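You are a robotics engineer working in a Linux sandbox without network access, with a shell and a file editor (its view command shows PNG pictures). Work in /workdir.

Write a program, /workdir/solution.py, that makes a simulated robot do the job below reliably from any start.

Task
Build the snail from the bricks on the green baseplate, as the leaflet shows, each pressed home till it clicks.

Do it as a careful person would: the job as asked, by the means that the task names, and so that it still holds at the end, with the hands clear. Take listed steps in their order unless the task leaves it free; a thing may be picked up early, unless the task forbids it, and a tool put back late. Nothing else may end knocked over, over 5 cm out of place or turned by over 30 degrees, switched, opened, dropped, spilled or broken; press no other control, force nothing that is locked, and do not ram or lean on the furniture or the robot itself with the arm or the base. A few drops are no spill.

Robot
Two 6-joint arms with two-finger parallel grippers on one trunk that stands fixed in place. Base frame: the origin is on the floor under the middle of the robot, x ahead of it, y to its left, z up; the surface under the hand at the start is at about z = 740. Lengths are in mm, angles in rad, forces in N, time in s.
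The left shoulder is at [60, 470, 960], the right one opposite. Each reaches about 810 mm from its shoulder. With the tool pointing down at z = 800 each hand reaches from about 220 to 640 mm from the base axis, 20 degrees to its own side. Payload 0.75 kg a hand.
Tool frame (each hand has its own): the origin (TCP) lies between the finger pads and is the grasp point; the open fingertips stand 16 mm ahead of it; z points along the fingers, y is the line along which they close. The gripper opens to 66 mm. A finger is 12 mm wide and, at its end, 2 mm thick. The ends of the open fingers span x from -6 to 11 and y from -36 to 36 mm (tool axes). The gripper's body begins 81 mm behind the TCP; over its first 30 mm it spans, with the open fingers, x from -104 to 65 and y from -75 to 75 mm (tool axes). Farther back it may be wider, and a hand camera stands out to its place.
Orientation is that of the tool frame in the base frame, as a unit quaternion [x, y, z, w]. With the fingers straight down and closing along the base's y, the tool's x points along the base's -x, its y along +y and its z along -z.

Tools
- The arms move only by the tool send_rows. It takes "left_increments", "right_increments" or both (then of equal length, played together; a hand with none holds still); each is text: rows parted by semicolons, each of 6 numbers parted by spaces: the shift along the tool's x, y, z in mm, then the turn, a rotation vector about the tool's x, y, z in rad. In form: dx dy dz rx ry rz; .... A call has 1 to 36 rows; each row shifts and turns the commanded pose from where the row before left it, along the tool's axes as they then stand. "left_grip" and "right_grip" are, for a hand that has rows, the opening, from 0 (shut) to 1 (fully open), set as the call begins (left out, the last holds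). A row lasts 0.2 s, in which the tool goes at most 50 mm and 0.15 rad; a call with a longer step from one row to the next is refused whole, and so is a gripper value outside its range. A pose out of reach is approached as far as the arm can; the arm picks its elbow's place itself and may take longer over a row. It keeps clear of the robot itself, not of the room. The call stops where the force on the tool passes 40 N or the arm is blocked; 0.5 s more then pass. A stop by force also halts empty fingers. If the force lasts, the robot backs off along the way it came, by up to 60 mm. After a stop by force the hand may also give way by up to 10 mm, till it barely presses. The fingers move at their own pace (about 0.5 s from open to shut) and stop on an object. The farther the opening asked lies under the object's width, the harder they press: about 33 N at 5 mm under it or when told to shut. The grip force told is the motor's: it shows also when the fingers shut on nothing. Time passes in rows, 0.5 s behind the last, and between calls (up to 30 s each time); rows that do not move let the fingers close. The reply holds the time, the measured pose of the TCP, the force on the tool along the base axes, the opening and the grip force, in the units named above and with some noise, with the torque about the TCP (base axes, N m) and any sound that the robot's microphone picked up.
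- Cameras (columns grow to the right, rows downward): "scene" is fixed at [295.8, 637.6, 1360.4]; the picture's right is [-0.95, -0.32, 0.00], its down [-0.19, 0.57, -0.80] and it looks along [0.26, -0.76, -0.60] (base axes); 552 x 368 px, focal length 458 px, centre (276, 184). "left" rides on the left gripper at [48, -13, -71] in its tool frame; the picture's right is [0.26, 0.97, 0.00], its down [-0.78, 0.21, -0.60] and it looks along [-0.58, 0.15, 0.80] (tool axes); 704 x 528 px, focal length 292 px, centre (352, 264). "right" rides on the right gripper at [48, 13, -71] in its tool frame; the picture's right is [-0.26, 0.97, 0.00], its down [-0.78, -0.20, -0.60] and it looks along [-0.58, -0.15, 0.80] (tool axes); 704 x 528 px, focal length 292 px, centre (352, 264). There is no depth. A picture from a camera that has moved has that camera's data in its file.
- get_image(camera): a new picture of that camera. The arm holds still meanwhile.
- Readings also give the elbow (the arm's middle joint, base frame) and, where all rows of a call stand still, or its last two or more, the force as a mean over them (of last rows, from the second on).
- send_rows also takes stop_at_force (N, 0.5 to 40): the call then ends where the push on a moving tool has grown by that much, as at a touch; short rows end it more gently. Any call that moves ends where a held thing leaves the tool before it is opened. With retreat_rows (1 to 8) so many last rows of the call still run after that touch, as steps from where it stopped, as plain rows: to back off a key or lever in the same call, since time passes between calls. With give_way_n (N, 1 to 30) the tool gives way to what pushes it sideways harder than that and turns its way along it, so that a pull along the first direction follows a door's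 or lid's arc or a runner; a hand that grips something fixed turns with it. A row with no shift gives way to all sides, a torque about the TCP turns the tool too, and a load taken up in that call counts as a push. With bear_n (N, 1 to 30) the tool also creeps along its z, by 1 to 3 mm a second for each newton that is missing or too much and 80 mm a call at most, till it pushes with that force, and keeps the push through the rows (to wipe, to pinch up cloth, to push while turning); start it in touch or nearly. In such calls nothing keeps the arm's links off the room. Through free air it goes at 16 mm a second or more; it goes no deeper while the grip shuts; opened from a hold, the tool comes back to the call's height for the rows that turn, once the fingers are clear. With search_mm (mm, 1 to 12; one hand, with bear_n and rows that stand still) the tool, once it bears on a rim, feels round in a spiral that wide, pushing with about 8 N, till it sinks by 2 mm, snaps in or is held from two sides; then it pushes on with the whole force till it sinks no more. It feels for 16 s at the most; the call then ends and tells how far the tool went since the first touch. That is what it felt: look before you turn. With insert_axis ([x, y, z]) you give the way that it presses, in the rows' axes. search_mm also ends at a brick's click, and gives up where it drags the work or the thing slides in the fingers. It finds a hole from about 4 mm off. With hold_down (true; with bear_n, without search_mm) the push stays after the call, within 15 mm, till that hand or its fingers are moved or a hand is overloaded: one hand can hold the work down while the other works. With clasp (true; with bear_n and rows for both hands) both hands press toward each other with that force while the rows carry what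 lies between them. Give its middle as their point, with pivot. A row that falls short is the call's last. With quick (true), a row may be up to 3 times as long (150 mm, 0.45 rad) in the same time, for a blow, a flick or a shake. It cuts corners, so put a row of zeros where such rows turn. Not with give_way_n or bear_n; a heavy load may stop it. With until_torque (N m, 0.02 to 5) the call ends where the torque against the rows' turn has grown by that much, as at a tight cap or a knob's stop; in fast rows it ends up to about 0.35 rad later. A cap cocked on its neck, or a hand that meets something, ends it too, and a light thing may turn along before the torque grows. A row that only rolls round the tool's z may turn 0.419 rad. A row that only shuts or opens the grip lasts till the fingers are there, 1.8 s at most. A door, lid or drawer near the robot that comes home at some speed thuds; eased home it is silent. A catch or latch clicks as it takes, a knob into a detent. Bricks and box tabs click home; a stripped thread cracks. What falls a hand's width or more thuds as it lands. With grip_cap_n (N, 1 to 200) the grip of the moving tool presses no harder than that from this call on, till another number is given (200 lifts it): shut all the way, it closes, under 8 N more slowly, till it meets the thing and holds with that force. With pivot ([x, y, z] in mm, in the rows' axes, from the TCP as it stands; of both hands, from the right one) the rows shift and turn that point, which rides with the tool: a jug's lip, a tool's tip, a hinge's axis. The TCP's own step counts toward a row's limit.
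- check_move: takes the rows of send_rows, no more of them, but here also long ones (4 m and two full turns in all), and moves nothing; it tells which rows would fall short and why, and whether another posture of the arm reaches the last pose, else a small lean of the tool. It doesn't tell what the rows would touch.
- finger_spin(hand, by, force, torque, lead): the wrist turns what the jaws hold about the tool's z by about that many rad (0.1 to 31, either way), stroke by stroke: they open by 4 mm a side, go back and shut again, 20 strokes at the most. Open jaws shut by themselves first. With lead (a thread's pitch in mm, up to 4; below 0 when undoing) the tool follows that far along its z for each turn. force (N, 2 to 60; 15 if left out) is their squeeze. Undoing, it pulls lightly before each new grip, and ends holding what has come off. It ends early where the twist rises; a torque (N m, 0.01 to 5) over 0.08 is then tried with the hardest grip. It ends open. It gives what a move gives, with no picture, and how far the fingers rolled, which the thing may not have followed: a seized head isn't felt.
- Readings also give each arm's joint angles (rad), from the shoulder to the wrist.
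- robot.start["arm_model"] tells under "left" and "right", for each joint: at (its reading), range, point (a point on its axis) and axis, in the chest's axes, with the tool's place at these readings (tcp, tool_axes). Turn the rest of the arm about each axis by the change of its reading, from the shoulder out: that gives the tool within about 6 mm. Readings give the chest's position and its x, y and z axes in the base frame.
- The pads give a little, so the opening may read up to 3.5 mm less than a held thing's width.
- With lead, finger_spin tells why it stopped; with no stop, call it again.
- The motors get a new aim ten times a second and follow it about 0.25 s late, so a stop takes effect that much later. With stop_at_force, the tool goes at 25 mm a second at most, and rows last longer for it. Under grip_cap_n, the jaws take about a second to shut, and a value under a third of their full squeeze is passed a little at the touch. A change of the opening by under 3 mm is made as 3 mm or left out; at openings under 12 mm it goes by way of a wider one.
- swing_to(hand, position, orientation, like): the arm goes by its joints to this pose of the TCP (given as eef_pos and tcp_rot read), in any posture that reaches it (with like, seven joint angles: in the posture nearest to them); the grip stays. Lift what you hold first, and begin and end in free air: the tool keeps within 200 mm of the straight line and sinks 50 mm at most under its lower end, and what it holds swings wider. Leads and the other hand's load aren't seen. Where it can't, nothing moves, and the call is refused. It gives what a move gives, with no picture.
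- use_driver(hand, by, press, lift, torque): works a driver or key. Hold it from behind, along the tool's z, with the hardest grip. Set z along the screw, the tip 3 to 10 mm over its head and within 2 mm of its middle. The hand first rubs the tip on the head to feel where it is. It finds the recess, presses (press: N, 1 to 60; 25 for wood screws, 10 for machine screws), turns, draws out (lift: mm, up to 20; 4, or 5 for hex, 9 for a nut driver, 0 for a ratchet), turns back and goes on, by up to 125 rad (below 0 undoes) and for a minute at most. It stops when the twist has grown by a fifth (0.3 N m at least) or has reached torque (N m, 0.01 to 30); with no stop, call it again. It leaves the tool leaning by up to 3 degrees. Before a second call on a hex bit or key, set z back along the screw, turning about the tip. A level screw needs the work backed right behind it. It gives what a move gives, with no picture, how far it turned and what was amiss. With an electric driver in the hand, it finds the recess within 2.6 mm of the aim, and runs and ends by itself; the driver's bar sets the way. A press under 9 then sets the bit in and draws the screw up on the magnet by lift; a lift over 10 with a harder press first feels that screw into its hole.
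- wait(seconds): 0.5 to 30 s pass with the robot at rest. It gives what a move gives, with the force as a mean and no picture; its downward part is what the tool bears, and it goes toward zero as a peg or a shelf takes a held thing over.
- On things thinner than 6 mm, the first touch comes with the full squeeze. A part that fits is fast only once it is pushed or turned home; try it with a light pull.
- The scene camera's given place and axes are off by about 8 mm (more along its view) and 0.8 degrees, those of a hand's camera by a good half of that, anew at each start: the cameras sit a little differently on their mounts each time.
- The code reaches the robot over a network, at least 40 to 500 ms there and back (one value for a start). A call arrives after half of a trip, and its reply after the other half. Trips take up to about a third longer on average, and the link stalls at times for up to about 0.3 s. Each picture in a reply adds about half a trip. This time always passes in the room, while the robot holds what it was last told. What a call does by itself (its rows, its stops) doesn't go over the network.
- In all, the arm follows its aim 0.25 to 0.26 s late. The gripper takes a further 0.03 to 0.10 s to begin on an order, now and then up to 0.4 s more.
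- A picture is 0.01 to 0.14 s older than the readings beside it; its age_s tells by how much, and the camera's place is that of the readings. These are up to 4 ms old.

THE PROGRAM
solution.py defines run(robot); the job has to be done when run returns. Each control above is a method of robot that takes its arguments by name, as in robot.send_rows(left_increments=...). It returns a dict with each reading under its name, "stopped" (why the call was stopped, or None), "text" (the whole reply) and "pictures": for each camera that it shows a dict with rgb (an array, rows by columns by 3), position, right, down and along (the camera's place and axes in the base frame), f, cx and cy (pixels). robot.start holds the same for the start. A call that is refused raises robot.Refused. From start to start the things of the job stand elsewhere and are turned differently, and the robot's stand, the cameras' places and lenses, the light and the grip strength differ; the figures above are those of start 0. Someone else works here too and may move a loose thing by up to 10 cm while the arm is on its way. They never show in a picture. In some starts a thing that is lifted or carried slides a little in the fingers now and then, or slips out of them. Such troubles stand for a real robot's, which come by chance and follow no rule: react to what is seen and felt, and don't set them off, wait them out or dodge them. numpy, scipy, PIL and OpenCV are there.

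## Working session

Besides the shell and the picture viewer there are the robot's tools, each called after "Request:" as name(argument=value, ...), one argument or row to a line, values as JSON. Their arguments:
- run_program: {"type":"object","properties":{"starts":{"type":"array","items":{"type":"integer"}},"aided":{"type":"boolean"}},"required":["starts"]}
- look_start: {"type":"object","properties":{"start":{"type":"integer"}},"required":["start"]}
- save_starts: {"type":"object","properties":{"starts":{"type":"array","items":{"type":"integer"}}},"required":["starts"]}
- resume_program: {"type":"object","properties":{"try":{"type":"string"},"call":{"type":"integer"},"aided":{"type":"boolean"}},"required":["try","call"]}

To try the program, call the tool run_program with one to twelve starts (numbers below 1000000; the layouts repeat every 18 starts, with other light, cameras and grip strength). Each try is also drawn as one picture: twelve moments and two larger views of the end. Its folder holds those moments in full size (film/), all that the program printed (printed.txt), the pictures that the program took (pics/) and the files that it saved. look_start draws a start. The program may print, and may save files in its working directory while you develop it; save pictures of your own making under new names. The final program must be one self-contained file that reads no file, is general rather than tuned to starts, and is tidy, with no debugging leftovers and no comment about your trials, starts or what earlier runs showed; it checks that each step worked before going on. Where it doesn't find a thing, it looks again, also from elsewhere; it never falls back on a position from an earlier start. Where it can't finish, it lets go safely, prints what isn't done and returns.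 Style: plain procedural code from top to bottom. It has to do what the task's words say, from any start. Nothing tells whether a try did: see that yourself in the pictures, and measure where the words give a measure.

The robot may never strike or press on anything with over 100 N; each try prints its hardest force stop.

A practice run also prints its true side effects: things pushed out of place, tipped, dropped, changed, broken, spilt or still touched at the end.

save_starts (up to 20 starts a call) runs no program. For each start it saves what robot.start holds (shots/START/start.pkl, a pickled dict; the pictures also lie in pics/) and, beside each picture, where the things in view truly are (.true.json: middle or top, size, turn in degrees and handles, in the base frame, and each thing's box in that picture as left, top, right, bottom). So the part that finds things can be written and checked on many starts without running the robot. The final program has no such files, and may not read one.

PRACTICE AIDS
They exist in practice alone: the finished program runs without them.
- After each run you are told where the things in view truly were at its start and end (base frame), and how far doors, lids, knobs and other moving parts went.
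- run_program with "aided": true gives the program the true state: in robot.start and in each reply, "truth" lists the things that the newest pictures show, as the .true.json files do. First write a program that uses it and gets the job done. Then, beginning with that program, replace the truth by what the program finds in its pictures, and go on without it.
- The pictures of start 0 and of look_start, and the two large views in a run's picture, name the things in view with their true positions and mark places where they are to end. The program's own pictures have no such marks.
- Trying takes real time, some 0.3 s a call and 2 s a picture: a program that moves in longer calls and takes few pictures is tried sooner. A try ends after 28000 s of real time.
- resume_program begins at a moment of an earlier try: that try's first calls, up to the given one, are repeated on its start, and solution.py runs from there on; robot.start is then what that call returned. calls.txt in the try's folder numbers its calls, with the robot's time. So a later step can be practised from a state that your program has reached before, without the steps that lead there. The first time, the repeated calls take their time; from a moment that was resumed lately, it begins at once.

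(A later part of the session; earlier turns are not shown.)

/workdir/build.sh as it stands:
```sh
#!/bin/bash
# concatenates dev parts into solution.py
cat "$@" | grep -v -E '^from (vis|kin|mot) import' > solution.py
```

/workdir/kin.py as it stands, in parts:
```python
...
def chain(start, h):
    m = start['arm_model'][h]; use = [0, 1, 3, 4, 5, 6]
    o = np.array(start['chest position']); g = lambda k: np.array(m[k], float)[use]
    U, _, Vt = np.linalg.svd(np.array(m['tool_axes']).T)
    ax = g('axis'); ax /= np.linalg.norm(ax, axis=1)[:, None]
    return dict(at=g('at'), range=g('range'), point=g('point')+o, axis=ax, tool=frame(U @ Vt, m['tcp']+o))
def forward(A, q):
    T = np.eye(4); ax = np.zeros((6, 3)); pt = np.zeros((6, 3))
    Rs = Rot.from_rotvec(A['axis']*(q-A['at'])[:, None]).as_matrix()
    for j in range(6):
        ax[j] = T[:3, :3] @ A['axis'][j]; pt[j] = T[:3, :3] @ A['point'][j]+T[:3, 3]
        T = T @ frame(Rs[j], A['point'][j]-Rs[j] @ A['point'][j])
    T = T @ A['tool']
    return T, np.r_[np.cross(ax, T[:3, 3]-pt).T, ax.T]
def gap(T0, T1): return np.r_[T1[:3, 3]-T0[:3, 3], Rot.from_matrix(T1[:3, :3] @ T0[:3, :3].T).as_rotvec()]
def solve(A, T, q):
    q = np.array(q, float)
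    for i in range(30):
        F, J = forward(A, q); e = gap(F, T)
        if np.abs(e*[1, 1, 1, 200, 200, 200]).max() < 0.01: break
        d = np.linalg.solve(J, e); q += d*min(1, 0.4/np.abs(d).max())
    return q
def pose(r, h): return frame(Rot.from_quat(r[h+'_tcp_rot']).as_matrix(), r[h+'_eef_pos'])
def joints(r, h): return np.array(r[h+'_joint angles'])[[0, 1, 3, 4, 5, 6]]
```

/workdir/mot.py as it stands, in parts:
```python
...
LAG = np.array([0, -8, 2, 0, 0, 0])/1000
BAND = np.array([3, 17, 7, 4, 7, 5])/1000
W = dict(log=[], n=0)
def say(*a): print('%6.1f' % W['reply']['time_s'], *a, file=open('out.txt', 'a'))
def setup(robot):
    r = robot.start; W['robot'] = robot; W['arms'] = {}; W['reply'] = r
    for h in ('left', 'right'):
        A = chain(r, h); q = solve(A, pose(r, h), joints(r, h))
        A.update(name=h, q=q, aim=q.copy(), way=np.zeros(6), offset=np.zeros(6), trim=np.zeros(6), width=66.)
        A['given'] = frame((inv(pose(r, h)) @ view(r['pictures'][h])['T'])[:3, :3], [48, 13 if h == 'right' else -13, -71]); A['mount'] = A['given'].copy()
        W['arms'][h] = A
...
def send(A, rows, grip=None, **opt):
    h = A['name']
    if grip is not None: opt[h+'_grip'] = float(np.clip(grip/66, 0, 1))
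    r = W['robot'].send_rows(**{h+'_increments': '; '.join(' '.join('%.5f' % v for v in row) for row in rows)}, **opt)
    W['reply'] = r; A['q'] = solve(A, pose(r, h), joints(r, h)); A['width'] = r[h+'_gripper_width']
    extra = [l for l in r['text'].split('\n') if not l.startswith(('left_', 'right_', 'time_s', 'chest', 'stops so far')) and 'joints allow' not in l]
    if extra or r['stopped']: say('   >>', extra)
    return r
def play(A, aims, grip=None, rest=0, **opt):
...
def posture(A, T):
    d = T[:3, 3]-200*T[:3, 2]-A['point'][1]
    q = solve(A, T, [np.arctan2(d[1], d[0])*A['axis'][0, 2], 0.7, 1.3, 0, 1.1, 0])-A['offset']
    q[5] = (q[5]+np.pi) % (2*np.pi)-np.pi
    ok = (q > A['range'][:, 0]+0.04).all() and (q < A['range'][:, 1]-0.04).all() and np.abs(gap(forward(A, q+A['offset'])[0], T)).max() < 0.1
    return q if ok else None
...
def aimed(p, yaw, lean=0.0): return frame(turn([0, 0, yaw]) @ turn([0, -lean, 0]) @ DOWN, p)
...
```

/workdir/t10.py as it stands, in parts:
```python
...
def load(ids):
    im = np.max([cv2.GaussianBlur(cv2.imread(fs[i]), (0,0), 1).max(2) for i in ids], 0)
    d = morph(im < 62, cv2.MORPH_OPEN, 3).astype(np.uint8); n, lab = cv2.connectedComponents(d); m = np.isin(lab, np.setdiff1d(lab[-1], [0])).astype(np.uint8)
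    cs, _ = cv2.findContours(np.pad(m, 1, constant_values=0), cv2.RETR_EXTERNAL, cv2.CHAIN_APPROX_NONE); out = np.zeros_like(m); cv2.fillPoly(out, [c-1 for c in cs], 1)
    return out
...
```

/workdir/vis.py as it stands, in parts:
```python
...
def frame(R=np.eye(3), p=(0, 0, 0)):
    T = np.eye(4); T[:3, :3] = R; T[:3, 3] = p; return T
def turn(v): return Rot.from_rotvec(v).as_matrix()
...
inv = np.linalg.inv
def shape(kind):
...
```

```bash
cd /workdir; cat > e11.py <<'E'
import pickle
def run(robot):
    np.set_printoptions(precision=1, suppress=True, linewidth=200)
    setup(robot); A = W['arms']['right']; rng = np.random.default_rng(1); log = []
    LAG[:] = 0; BAND[:] = 0
    def sync(q):
        C = forward(A, q)[0]
        r = robot.swing_to(hand='right', position=C[:3, 3].tolist(), orientation=Rot.from_matrix(C[:3, :3]).as_quat().tolist(), like=list(np.insert(q, 2, 0))); W['reply'] = r
        A['q'] = solve(A, pose(r, 'right'), joints(r, 'right')); A['aim'] = q.copy()
    sync(posture(A, aimed([400, -250, 900], .5)))
    for k in range(14):
        d = rng.uniform(300, 570); az = rng.uniform(0, .9); p = np.array([60+d*np.cos(az), -470+d*np.sin(az), rng.uniform(800, 840)])
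        if p[0] > 540: p[0] = 540
        q = posture(A, aimed(p, az+rng.uniform(-1.5, 1.5)))
        play(A, [A['aim']+(q-A['aim'])*s for s in np.arange(1, 31)/30])
        for rep in range(2):
            way = rng.choice([-1, 1], 6) if rep == 0 else -way
            a = q-way*[.02, .05, .03, .03, .03, .03]
            play(A, [A['aim']+(a-A['aim'])*s for s in (.33, .66, 1, 1)]+[a+(q-a)*s for s in np.arange(1, 7)/6], rest=1)
            u0 = A['aim']-A['q']; play(A, [], rest=2)
            log.append((q, way, u0, A['aim']-A['q'], A['q']-joints(W['reply'], 'right'), forward(A, q)[1][2]))
    pickle.dump(log, open('log.pkl', 'wb'))
E
./build.sh vis.py kin.py mot.py e11.py
```

```text
(no output)
```

Request:
run_program(
  starts=[2,27],
  aided=true,
)

```text
start 2: the program ran to its end; ended at 202 s after 71 calls; force stops 0; side effects: none; picture: runs/023_start2/film.png
truly, at the start (base frame, mm): green base plate middle [515.0, -185.0, 745.0], turned 83.0 degrees; yellow two-by-two sloped brick middle [652.0, -256.0, 752.0], turned -5.0 degrees; yellow two-by-four brick middle [452.0, 80.0, 752.0], turned -146.0 degrees; yellow two-by-four brick middle [505.0, -399.0, 752.0], turned 173.0 degrees; red two-by-three brick middle [393.0, 160.0, 752.0], turned 134.0 degrees; red two-by-three brick middle [630.0, -75.0, 752.0], turned -106.0 degrees; yellow two-by-two brick middle [480.0, -45.0, 752.0], turned -117.0 degrees; red two-by-two brick middle [593.0, 132.0, 752.0], turned -103.0 degrees; white two-by-two brick middle [635.0, -337.0, 752.0], turned 104.0 degrees; blue two-by-two brick middle [555.0, -39.0, 752.0], turned -155.0 degrees; yellow two-by-three brick middle [400.0, -26.0, 752.0], turned 84.0 degrees; red two-by-two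 sloped brick middle [389.0, -127.0, 752.0], turned -13.0 degrees; blue two-by-two brick middle [566.0, 20.0, 752.0], turned 113.0 degrees; blue two-by-two sloped brick middle [563.0, -452.0, 752.0], turned -3.0 degrees; blue two-by-two building plate middle [423.0, -489.0, 745.0], turned 0.0 degrees; yellow two-by-two building plate middle [388.0, -289.0, 745.0], turned -146.0 degrees
truly, at the end (base frame, mm): green base plate middle [515.0, -185.0, 745.0], turned 83.0 degrees; yellow two-by-two sloped brick middle [652.0, -256.0, 752.0], turned -5.0 degrees; yellow two-by-four brick middle [452.0, 80.0, 752.0], turned -146.0 degrees; yellow two-by-four brick middle [505.0, -399.0, 752.0], turned 173.0 degrees; red two-by-three brick middle [393.0, 160.0, 752.0], turned 134.0 degrees; red two-by-three brick middle [630.0, -75.0, 752.0], turned -106.0 degrees; yellow two-by-two brick middle [480.0, -45.0, 752.0], turned -117.0 degrees; red two-by-two brick middle [593.0, 132.0, 752.0], turned -103.0 degrees; white two-by-two brick middle [635.0, -337.0, 752.0], turned 104.0 degrees; blue two-by-two brick middle [555.0, -39.0, 752.0], turned -155.0 degrees; yellow two-by-three brick middle [400.0, -26.0, 752.0], turned 84.0 degrees; red two-by-two sloped brick middle [389.0, -127.0, 752.0], turned -13.0 degrees; blue two-by-two brick middle [566.0, 20.0, 752.0], turned 113.0 degrees; blue two-by-two sloped brick middle [563.0, -452.0, 752.0], turned -3.0 degrees; blue two-by-two building plate middle [423.0, -489.0, 745.0], turned 0.0 degrees; yellow two-by-two building plate middle [388.0, -289.0, 745.0], turned -146.0 degrees

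start 27: the program ran to its end; ended at 210 s after 71 calls; force stops 0; side effects: none; picture: runs/023_start27/film.png
truly, at the start (base frame, mm): green base plate middle [547.0, -5.0, 745.0], turned 174.0 degrees; yellow two-by-two sloped brick middle [516.0, -487.0, 752.0], turned 162.0 degrees; yellow two-by-four brick middle [357.0, -118.0, 752.0], turned 44.0 degrees; yellow two-by-four brick middle [338.0, -420.0, 752.0], turned 99.0 degrees; red two-by-three brick middle [480.0, -104.0, 752.0], turned -49.0 degrees; red two-by-three brick middle [446.0, -289.0, 752.0], turned 175.0 degrees; yellow two-by-two brick middle [617.0, 98.0, 752.0], turned 167.0 degrees; red two-by-two brick middle [361.0, 81.0, 752.0], turned 54.0 degrees; white two-by-two brick middle [546.0, -191.0, 752.0], turned 83.0 degrees; blue two-by-two brick middle [451.0, 159.0, 752.0], turned -48.0 degrees; yellow two-by-three brick middle [487.0, -216.0, 752.0], turned -13.0 degrees; red two-by-two sloped brick middle [482.0, 94.0, 752.0], turned -81.0 degrees; blue two-by-two brick middle [336.0, -22.0, 752.0], turned 68.0 degrees; blue two-by-two sloped brick middle [615.0, -244.0, 752.0], turned -5.0 degrees; blue two-by-two building plate middle [463.0, -352.0, 745.0], turned 12.0 degrees; yellow two-by-two building plate middle [337.0, -245.0, 745.0], turned 126.0 degrees
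truly, at the end (base frame, mm): green base plate middle [547.0, -5.0, 745.0], turned 174.0 degrees; yellow two-by-two sloped brick middle [516.0, -487.0, 752.0], turned 162.0 degrees; yellow two-by-four brick middle [357.0, -118.0, 752.0], turned 44.0 degrees; yellow two-by-four brick middle [338.0, -420.0, 752.0], turned 99.0 degrees; red two-by-three brick middle [480.0, -104.0, 752.0], turned -49.0 degrees; red two-by-three brick middle [445.0, -289.0, 752.0], turned 175.0 degrees; yellow two-by-two brick middle [617.0, 98.0, 752.0], turned 167.0 degrees; red two-by-two brick middle [361.0, 81.0, 752.0], turned 54.0 degrees; white two-by-two brick middle [546.0, -191.0, 752.0], turned 83.0 degrees; blue two-by-two brick middle [451.0, 159.0, 752.0], turned -48.0 degrees; yellow two-by-three brick middle [487.0, -216.0, 752.0], turned -13.0 degrees; red two-by-two sloped brick middle [482.0, 94.0, 752.0], turned -81.0 degrees; blue two-by-two brick middle [336.0, -22.0, 752.0], turned 68.0 degrees; blue two-by-two sloped brick middle [615.0, -244.0, 752.0], turned -5.0 degrees; blue two-by-two building plate middle [463.0, -352.0, 745.0], turned 12.0 degrees; yellow two-by-two building plate middle [337.0, -245.0, 745.0], turned 126.0 degrees
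```

```bash
cd /workdir; python - <<'E'
import pickle,glob,numpy as np
np.set_printoptions(precision=1, suppress=True, linewidth=200)
for d in sorted(glob.glob('runs/*'))[-2:]:
    L=pickle.load(open(d+'/log.pkl','rb')); q,way,u0,u1,dq,J=[np.array(x) for x in zip(*L)]
    print(d,'model-joint',dq.mean(0)*1e3,dq.std(0)*1e3)
    for j in range(6):
        print(j,' '.join('way%+d: %.1f sd %.1f later %.1f |'%(w,u0[way[:,j]==w,j].mean()*1e3,u0[way[:,j]==w,j].std()*1e3,u1[way[:,j]==w,j].mean()*1e3) for w in (1,-1)))
    for j in (1,2):
      for w in (1,-1):
        m=way[:,j]==w; c=np.polyfit(-J[m,j],u0[m,j]*1e3,1); print('  j',j,w,'slope/100mm %.1f at450 %.1f resid %.1f'%(c[0]*100,np.polyval(c,450 if j==1 else 280),(u0[m,j]*1e3-np.polyval(c,-J[m,j])).std()), (-J[m,j]).min().round(),(-J[m,j]).max().round())
E
```

```text
runs/023_start2 model-joint [ 0.1 -0.   0.   0.1 -0.1  0.3] [0.7 0.9 1.2 1.  1.5 1.3]
0 way+1: 3.3 sd 1.5 later 2.9 | way-1: -1.6 sd 2.2 later -1.5 |
1 way+1: -7.0 sd 2.6 later -7.4 | way-1: -43.6 sd 4.5 later -43.0 |
2 way+1: -3.7 sd 3.7 later -4.4 | way-1: -17.0 sd 4.5 later -15.9 |
3 way+1: 2.8 sd 2.4 later 2.8 | way-1: -1.5 sd 1.9 later -1.4 |
4 way+1: 11.1 sd 4.3 later 10.7 | way-1: 2.7 sd 3.2 later 3.2 |
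5 way+1: 4.6 sd 4.7 later 4.2 | way-1: -1.0 sd 3.0 later -0.9 |
  j 1 1 slope/100mm 0.9 at450 -6.9 resid 2.6 341.0 548.0
  j 1 -1 slope/100mm -6.1 at450 -44.2 resid 1.3 341.0 548.0
  j 2 1 slope/100mm -7.2 at450 -6.2 resid 3.0 197.0 288.0
  j 2 -1 slope/100mm -7.3 at450 -19.6 resid 4.0 197.0 288.0
runs/023_start27 model-joint [-0.3 -1.1  1.5  0.  -1.  -0.3] [0.7 0.7 1.2 1.2 1.4 1.3]
0 way+1: 4.3 sd 1.8 later 3.9 | way-1: -2.1 sd 2.1 later -1.8 |
1 way+1: -4.5 sd 2.5 later -5.1 | way-1: -44.5 sd 3.7 later -43.6 |
2 way+1: -7.1 sd 6.7 later -7.6 | way-1: -16.2 sd 6.1 later -15.4 |
3 way+1: 3.3 sd 2.4 later 3.0 | way-1: -3.1 sd 1.7 later -2.6 |
4 way+1: 12.3 sd 6.5 later 11.9 | way-1: 3.4 sd 5.0 later 3.6 |
5 way+1: 5.7 sd 4.8 later 5.7 | way-1: 0.1 sd 3.5 later -0.2 |
  j 1 1 slope/100mm 1.0 at450 -4.4 resid 2.4 340.0 548.0
  j 1 -1 slope/100mm -4.3 at450 -44.9 resid 2.1 340.0 548.0
  j 2 1 slope/100mm -15.0 at450 -12.5 resid 5.3 197.0 288.0
  j 2 -1 slope/100mm -11.3 at450 -20.3 resid 5.2 197.0 288.0
```

```bash
cd /workdir; python - <<'E'
import pickle,glob,numpy as np
from kin import *
np.set_printoptions(precision=2, suppress=True, linewidth=200)
st=pickle.load(open('shots/2/start.pkl','rb')); A=chain(st,'right')
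for d in sorted(glob.glob('runs/023*')):
    L=pickle.load(open(d+'/log.pkl','rb')); q,way,u0,u1,dq,J=[np.array(x) for x in zip(*L)]
    R=np.zeros_like(u0)
    for j in range(6):
        X=np.c_[np.ones(len(q)),way[:,j]]
        if j in (1,2): X=np.c_[X,J[:,j],J[:,j]*way[:,j]]
        R[:,j]=u0[:,j]-X@np.linalg.lstsq(X,u0[:,j],rcond=None)[0]
    print(R.std(0)*1e3); print(np.corrcoef(R.T))
    E=[]
    for qq,r in zip(q,R):
        T,Jf=forward(A,qq); e=Jf@r; c,s=np.cos(qq[0]),np.sin(qq[0]); B=np.array([[c,s,0],[-s,c,0],[0,0,1]]); E.append(np.r_[B@e[:3],B@e[3:]*1e3])
    print('cart',np.std(E,0))
    print((R[:12]*1e3).round(0).T)
E
```

```text
[1.85 2.03 3.54 2.18 3.82 3.96]
[[ 1.   -0.09 -0.26 -0.66  0.44  0.59]
 [-0.09  1.   -0.38  0.02  0.19  0.06]
 [-0.26 -0.38  1.    0.33 -0.8  -0.64]
 [-0.66  0.02  0.33  1.   -0.43 -0.69]
 [ 0.44  0.19 -0.8  -0.43  1.    0.61]
 [ 0.59  0.06 -0.64 -0.69  0.61  1.  ]]
cart [0.74 0.67 0.94 1.73 2.66 2.82]
[[-2. -1. -1. -1.  2.  2.  0.  1. -3.  0.  1.  1.]
 [ 1.  5. -2. -2.  1.  3.  0.  1. -1.  0. -2.  2.]
 [ 5.  0.  3.  8.  2. -2. -1.  0.  2.  0.  5. -1.]
 [ 4.  0. -0.  3. -1. -3. -0.  1.  4. -1. -4. -1.]
 [-3. -3. -1. -8. -4.  3.  5. -0. -4.  0. -8.  2.]
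 [-6. -1. -4. -6.  3.  2. -2. -3. -8.  1. -0. -3.]]
[1.94 2.29 5.26 2.07 5.78 4.17]
[[ 1.   -0.06  0.01 -0.59  0.1   0.7 ]
 [-0.06  1.   -0.64 -0.25  0.42  0.1 ]
 [ 0.01 -0.64  1.   -0.1  -0.87 -0.26]
 [-0.59 -0.25 -0.1   1.    0.05 -0.47]
 [ 0.1   0.42 -0.87  0.05  1.    0.36]
 [ 0.7   0.1  -0.26 -0.47  0.36  1.  ]]
cart [0.9  0.69 0.94 1.69 3.04 3.06]
[[ -0.  -3.  -2.   3.   0.  -2.  -2.  -0.  -2.   2.  -2.   0.]
 [ -1.   2.  -0.   2.   3.   1.  -2.   1.   0.   0.  -2.  -5.]
 [  7.   4.  -1.   5.  -2.  -3.   3.   1.   0.   4.   8.  11.]
 [  1.  -0.   3.  -3.  -3.   2.   4.   1.   1.  -3.   1.  -0.]
 [ -9.  -8.   5.  -9.  -2.   0.  -4.   1.  -6.  -6.  -7.  -6.]
 [  2.  -1.  -6.  -2.   2.  -4.  -6.  -3.  -8.   1. -10.   1.]]
```

```bash
cd /workdir; python - <<'E'
import pickle,glob,numpy as np
from kin import *
np.set_printoptions(precision=2, suppress=True, linewidth=200)
st=pickle.load(open('shots/2/start.pkl','rb')); A=chain(st,'right')
for d in sorted(glob.glob('runs/023*')):
    L=pickle.load(open(d+'/log.pkl','rb')); q,way,u0,u1,dq,J=[np.array(x) for x in zip(*L)]
    n=len(q)
    for name,U in (('pose',u0),('joints',u0+dq)):
      for j in range(6):
        X=np.c_[np.ones(n),way]
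        if j in (1,2,4): X=np.c_[X,J[:,1],J[:,2],J[:,j]*way[:,j]]
        c=np.linalg.lstsq(X,U[:,j],rcond=None)[0]; r=U[:,j]-X@c
        if name=='pose': print(j,c[1:7]*1e3,'resid %.2f'%(np.sqrt((r*r).sum()/(n-X.shape[1]))*1e3))
    # same pose pairs: mean of +/-
    print(((u0[0::2]+u0[1::2])/2*1e3).round(0).T); print(q[0::2,5].round(1))
E
```

```text
0 [ 2.39  0.07  0.11 -0.54  0.95  0.25] resid 1.94
1 [-0.19  2.35  1.01  0.44 -0.11 -0.51] resid 2.27
2 [ 0.34 -0.67 -1.59 -0.8  -0.17  0.84] resid 4.09
3 [-0.28 -0.56 -0.26  2.68 -1.27 -0.33] resid 2.20
4 [-0.99  1.07  1.39 -0.53  5.87 -0.98] resid 4.01
5 [ 0.8  -0.36  0.25 -0.02  0.77  2.69] resid 4.41
[[ -1.  -0.   2.   1.  -1.   2.   1.  -2.   0.  -1.   3.   1.   3.   3.]
 [-22. -26. -22. -23. -23. -27. -26. -29. -27. -26. -23. -28. -29. -24.]
 [ -7.  -3.  -8. -10.  -6.  -9.  -9.  -9. -16. -16. -11. -17. -10. -12.]
 [  3.   2.  -1.   1.   2.  -2.   3.   1.   0.   1.  -1.   1.  -0.  -2.]
 [  4.   3.   7.   9.   5.   4.   5.   4.   7.   8.  11.   8.   9.  13.]
 [ -2.  -3.   4.  -1.  -1.   0.  -1.  -2.   4.   5.   5.   4.   7.   7.]]
[-1.3 -0.8  0.3 -1.4  1.2  0.1 -0.   0.9  0.1  0.9  0.2 -0.5  1.   0.7]
0 [ 3.15 -0.61  0.51 -0.36  0.19 -0.49] resid 1.96
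1 [ 1.31  8.7  -0.2   1.67 -0.15  0.88] resid 2.23
2 [-0.04 -1.31 -0.94 -2.36 -0.26 -1.65] resid 5.80
3 [-1.07  1.08 -0.25  2.55 -0.01  0.47] resid 1.99
4 [0.01 1.92 1.67 0.83 4.82 1.75] resid 6.13
5 [ 0.34 -1.02  0.73 -1.28  0.51  1.73] resid 4.23
[[ -0.   2.   0.  -0.   1.   0.   0.  -0.  -0.  -1.   3.   2.   5.   4.]
 [-24. -23. -21. -24. -23. -29. -27. -26. -24. -25. -23. -25. -26. -23.]
 [ -5.  -7. -10.  -8.  -5.  -4. -10. -17. -22. -18. -12. -21. -14. -11.]
 [  0.   0.  -0.   3.  -1.   0.   1.  -1.   1.   1.   1.  -1.  -3.   0.]
 [ -1.   6.   7.   6.   2.   1.   4.  11.  13.  13.  12.  13.  11.  12.]
 [  4.  -1.   2.  -2.  -1.  -2.   2.   2.   4.   4.   6.   5.  10.   6.]]
[-1.3 -0.8  0.3 -1.4  1.2  0.1 -0.   0.9  0.1  0.9  0.2 -0.5  1.   0.7]
```

```bash
cd /workdir; sed -n '3,4p' runs/023_start2/calls.txt | cut -c1-400; cat > e11.py <<'E'
import pickle
def run(robot):
    np.set_printoptions(precision=1, suppress=True, linewidth=200)
    setup(robot); A = W['arms']['right']; rng = np.random.default_rng(1); log = []
    def sync(q):
        C = forward(A, q)[0]
        r = robot.swing_to(hand='right', position=C[:3, 3].tolist(), orientation=Rot.from_matrix(C[:3, :3]).as_quat().tolist(), like=list(np.insert(q, 2, 0))); W['reply'] = r
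        A['q'] = solve(A, pose(r, 'right'), joints(r, 'right')); A['aim'] = q.copy()
    q0 = posture(A, aimed([420, -200, 830], .6)); a = q0-np.array([.02, .05, .03, .03, .03, .03])
    def go(qs, rest, digits):
        C = forward(A, A['aim'])[0] if 'C' not in A else A['C']; rows = []
        for q in qs:
            d = inv(C) @ forward(A, q)[0]; row = np.r_[d[:3, 3].round(digits[0]), Rot.from_matrix(d[:3, :3]).as_rotvec().round(digits[1])]
            C = C @ frame(turn(row[3:]), row[:3]); rows.append(row)
        A['C'] = C; A['aim'] = qs[-1].copy(); send(A, rows+[np.zeros(6)]*rest)
    line = lambda a, b, n: [a+(b-a)*s for s in np.arange(1, n+1)/n]
    for mode, digits in (('fine', (5, 5)), ('coarse', (1, 3)), ('calls', (5, 5))):
        sync(q0); A.pop('C', None); us = []
        for k in range(7):
            if k and mode != 'calls':
                q1 = posture(A, aimed([500, -400, 880], -.6, .2)); q2 = posture(A, aimed([380, -100, 900], 1.8, -.1))
                go(line(q0, q1, 17)+line(q1, q2, 30-11), 0, digits) if 0 else (go(line(q0, q1, 20), 0, digits), go(line(q1, q2, 36), 0, digits))
            go(line(A['aim'], a, 20 if k and mode != 'calls' else 3)+[a]+line(a, q0, 6), 1, digits)
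            us.append(np.r_[(A['aim']-A['q'])*1e3, gap(forward(A, A['q'])[0], forward(A, q0)[0])[:3]])
        say(mode, '\n', np.array(us).T)
E
./build.sh vis.py kin.py mot.py e11.py
```

```text
3 10.8 s send_rows
4 11.8 s send_rows
```

Request:
run_program(
  starts=[2],
  aided=true,
)

```text
start 2: the program ran to its end; ended at 253 s after 48 calls; force stops 0; side effects: none; picture: runs/024_start2/film.png
truly, at the start (base frame, mm): green base plate middle [515.0, -185.0, 745.0], turned 83.0 degrees; yellow two-by-two sloped brick middle [652.0, -256.0, 752.0], turned -5.0 degrees; yellow two-by-four brick middle [452.0, 80.0, 752.0], turned -146.0 degrees; yellow two-by-four brick middle [505.0, -399.0, 752.0], turned 173.0 degrees; red two-by-three brick middle [393.0, 160.0, 752.0], turned 134.0 degrees; red two-by-three brick middle [630.0, -75.0, 752.0], turned -106.0 degrees; yellow two-by-two brick middle [480.0, -45.0, 752.0], turned -117.0 degrees; red two-by-two brick middle [593.0, 132.0, 752.0], turned -103.0 degrees; white two-by-two brick middle [635.0, -337.0, 752.0], turned 104.0 degrees; blue two-by-two brick middle [555.0, -39.0, 752.0], turned -155.0 degrees; yellow two-by-three brick middle [400.0, -26.0, 752.0], turned 84.0 degrees; red two-by-two sloped brick middle [389.0, -127.0, 752.0], turned -13.0 degrees; blue two-by-two brick middle [566.0, 20.0, 752.0], turned 113.0 degrees; blue two-by-two sloped brick middle [563.0, -452.0, 752.0], turned -3.0 degrees; blue two-by-two building plate middle [423.0, -489.0, 745.0], turned 0.0 degrees; yellow two-by-two building plate middle [388.0, -289.0, 745.0], turned -146.0 degrees
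truly, at the end (base frame, mm): green base plate middle [515.0, -185.0, 745.0], turned 83.0 degrees; yellow two-by-two sloped brick middle [652.0, -256.0, 752.0], turned -5.0 degrees; yellow two-by-four brick middle [452.0, 80.0, 752.0], turned -146.0 degrees; yellow two-by-four brick middle [505.0, -399.0, 752.0], turned 173.0 degrees; red two-by-three brick middle [393.0, 160.0, 752.0], turned 134.0 degrees; red two-by-three brick middle [630.0, -75.0, 752.0], turned -106.0 degrees; yellow two-by-two brick middle [480.0, -45.0, 752.0], turned -117.0 degrees; red two-by-two brick middle [593.0, 132.0, 752.0], turned -103.0 degrees; white two-by-two brick middle [635.0, -337.0, 752.0], turned 104.0 degrees; blue two-by-two brick middle [555.0, -39.0, 752.0], turned -155.0 degrees; yellow two-by-three brick middle [400.0, -26.0, 752.0], turned 84.0 degrees; red two-by-two sloped brick middle [389.0, -127.0, 752.0], turned -13.0 degrees; blue two-by-two brick middle [566.0, 20.0, 752.0], turned 113.0 degrees; blue two-by-two sloped brick middle [563.0, -452.0, 752.0], turned -3.0 degrees; blue two-by-two building plate middle [423.0, -489.0, 745.0], turned 0.0 degrees; yellow two-by-two building plate middle [388.0, -289.0, 745.0], turned -146.0 degrees
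```

```bash
cd /workdir; cut -c1-220 $(ls -d runs/* | tail -1)/out.txt
```

```text
 116.6 fine 
 [[ 2.7  1.2  3.5  2.9  1.5  0.1  1.5]
 [-5.5 -5.6 -4.6 -1.5 -1.3 -1.3 -0. ]
 [ 0.3  3.3  2.3 -1.2 -2.9 -0.8  1.3]
 [ 1.5  7.5  3.   0.   6.1  5.3  1.5]
 [ 2.6  2.2  3.5  2.8  6.6  2.7 -3.8]
 [ 3.   2.   4.8  5.9 -0.7 -1.7  6.2]
 [-0.8 -1.8 -2.  -0.7 -1.1 -0.6 -0.3]
 [ 1.2  0.9  1.1  1.1  1.3  0.7  0.9]
 [ 2.4  1.7  1.5  1.   1.3  0.8 -0.3]]
 232.5 coarse 
 [[ 2.2 -1.6  3.4  2.3  0.6 -0.5  2.8]
 [-3.7 -8.8 -4.  -3.4 -5.2 -6.1 -3.1]
 [ 0.3  2.2  0.4 -3.5  2.4  4.5 -1.6]
 [-0.7  6.7 -2.1  2.4  3.2  6.3 -1.3]
 [ 7.8  4.5 10.6 12.6 10.2 10.3 13.6]
 [ 3.7 -4.2  7.6  2.1 -2.5 -1.   6.6]
 [-1.5 -0.7 -2.1 -1.5 -2.3 -2.8 -2. ]
 [-0.  -0.  -0.1  0.7 -0.7 -1.1 -0.2]
 [ 1.6  3.4  1.7  2.4  1.7  1.6  1.8]]
 253.2 calls 
 [[ 0.9  2.9  1.   1.3  1.3  3.   2.3]
 [-3.5 -2.6 -6.6 -7.2 -8.9 -4.1 -6.2]
 [-1.7 -6.2  2.7  3.3  4.8 -2.3  2.7]
 [ 3.1  3.1  3.1  5.3  4.5  1.6  0.8]
 [ 6.4 10.   5.1  4.4  2.8 10.1  5.4]
 [ 0.3  2.3  2.4  1.4  1.9  3.2  3. ]
 [-0.7 -0.6 -1.5 -1.8 -1.7 -1.5 -1.7]
 [ 0.6  1.8  0.1  0.5  0.4  0.9  0.2]
 [ 2.   2.7  2.3  2.4  2.8  2.4  2.1]]
```

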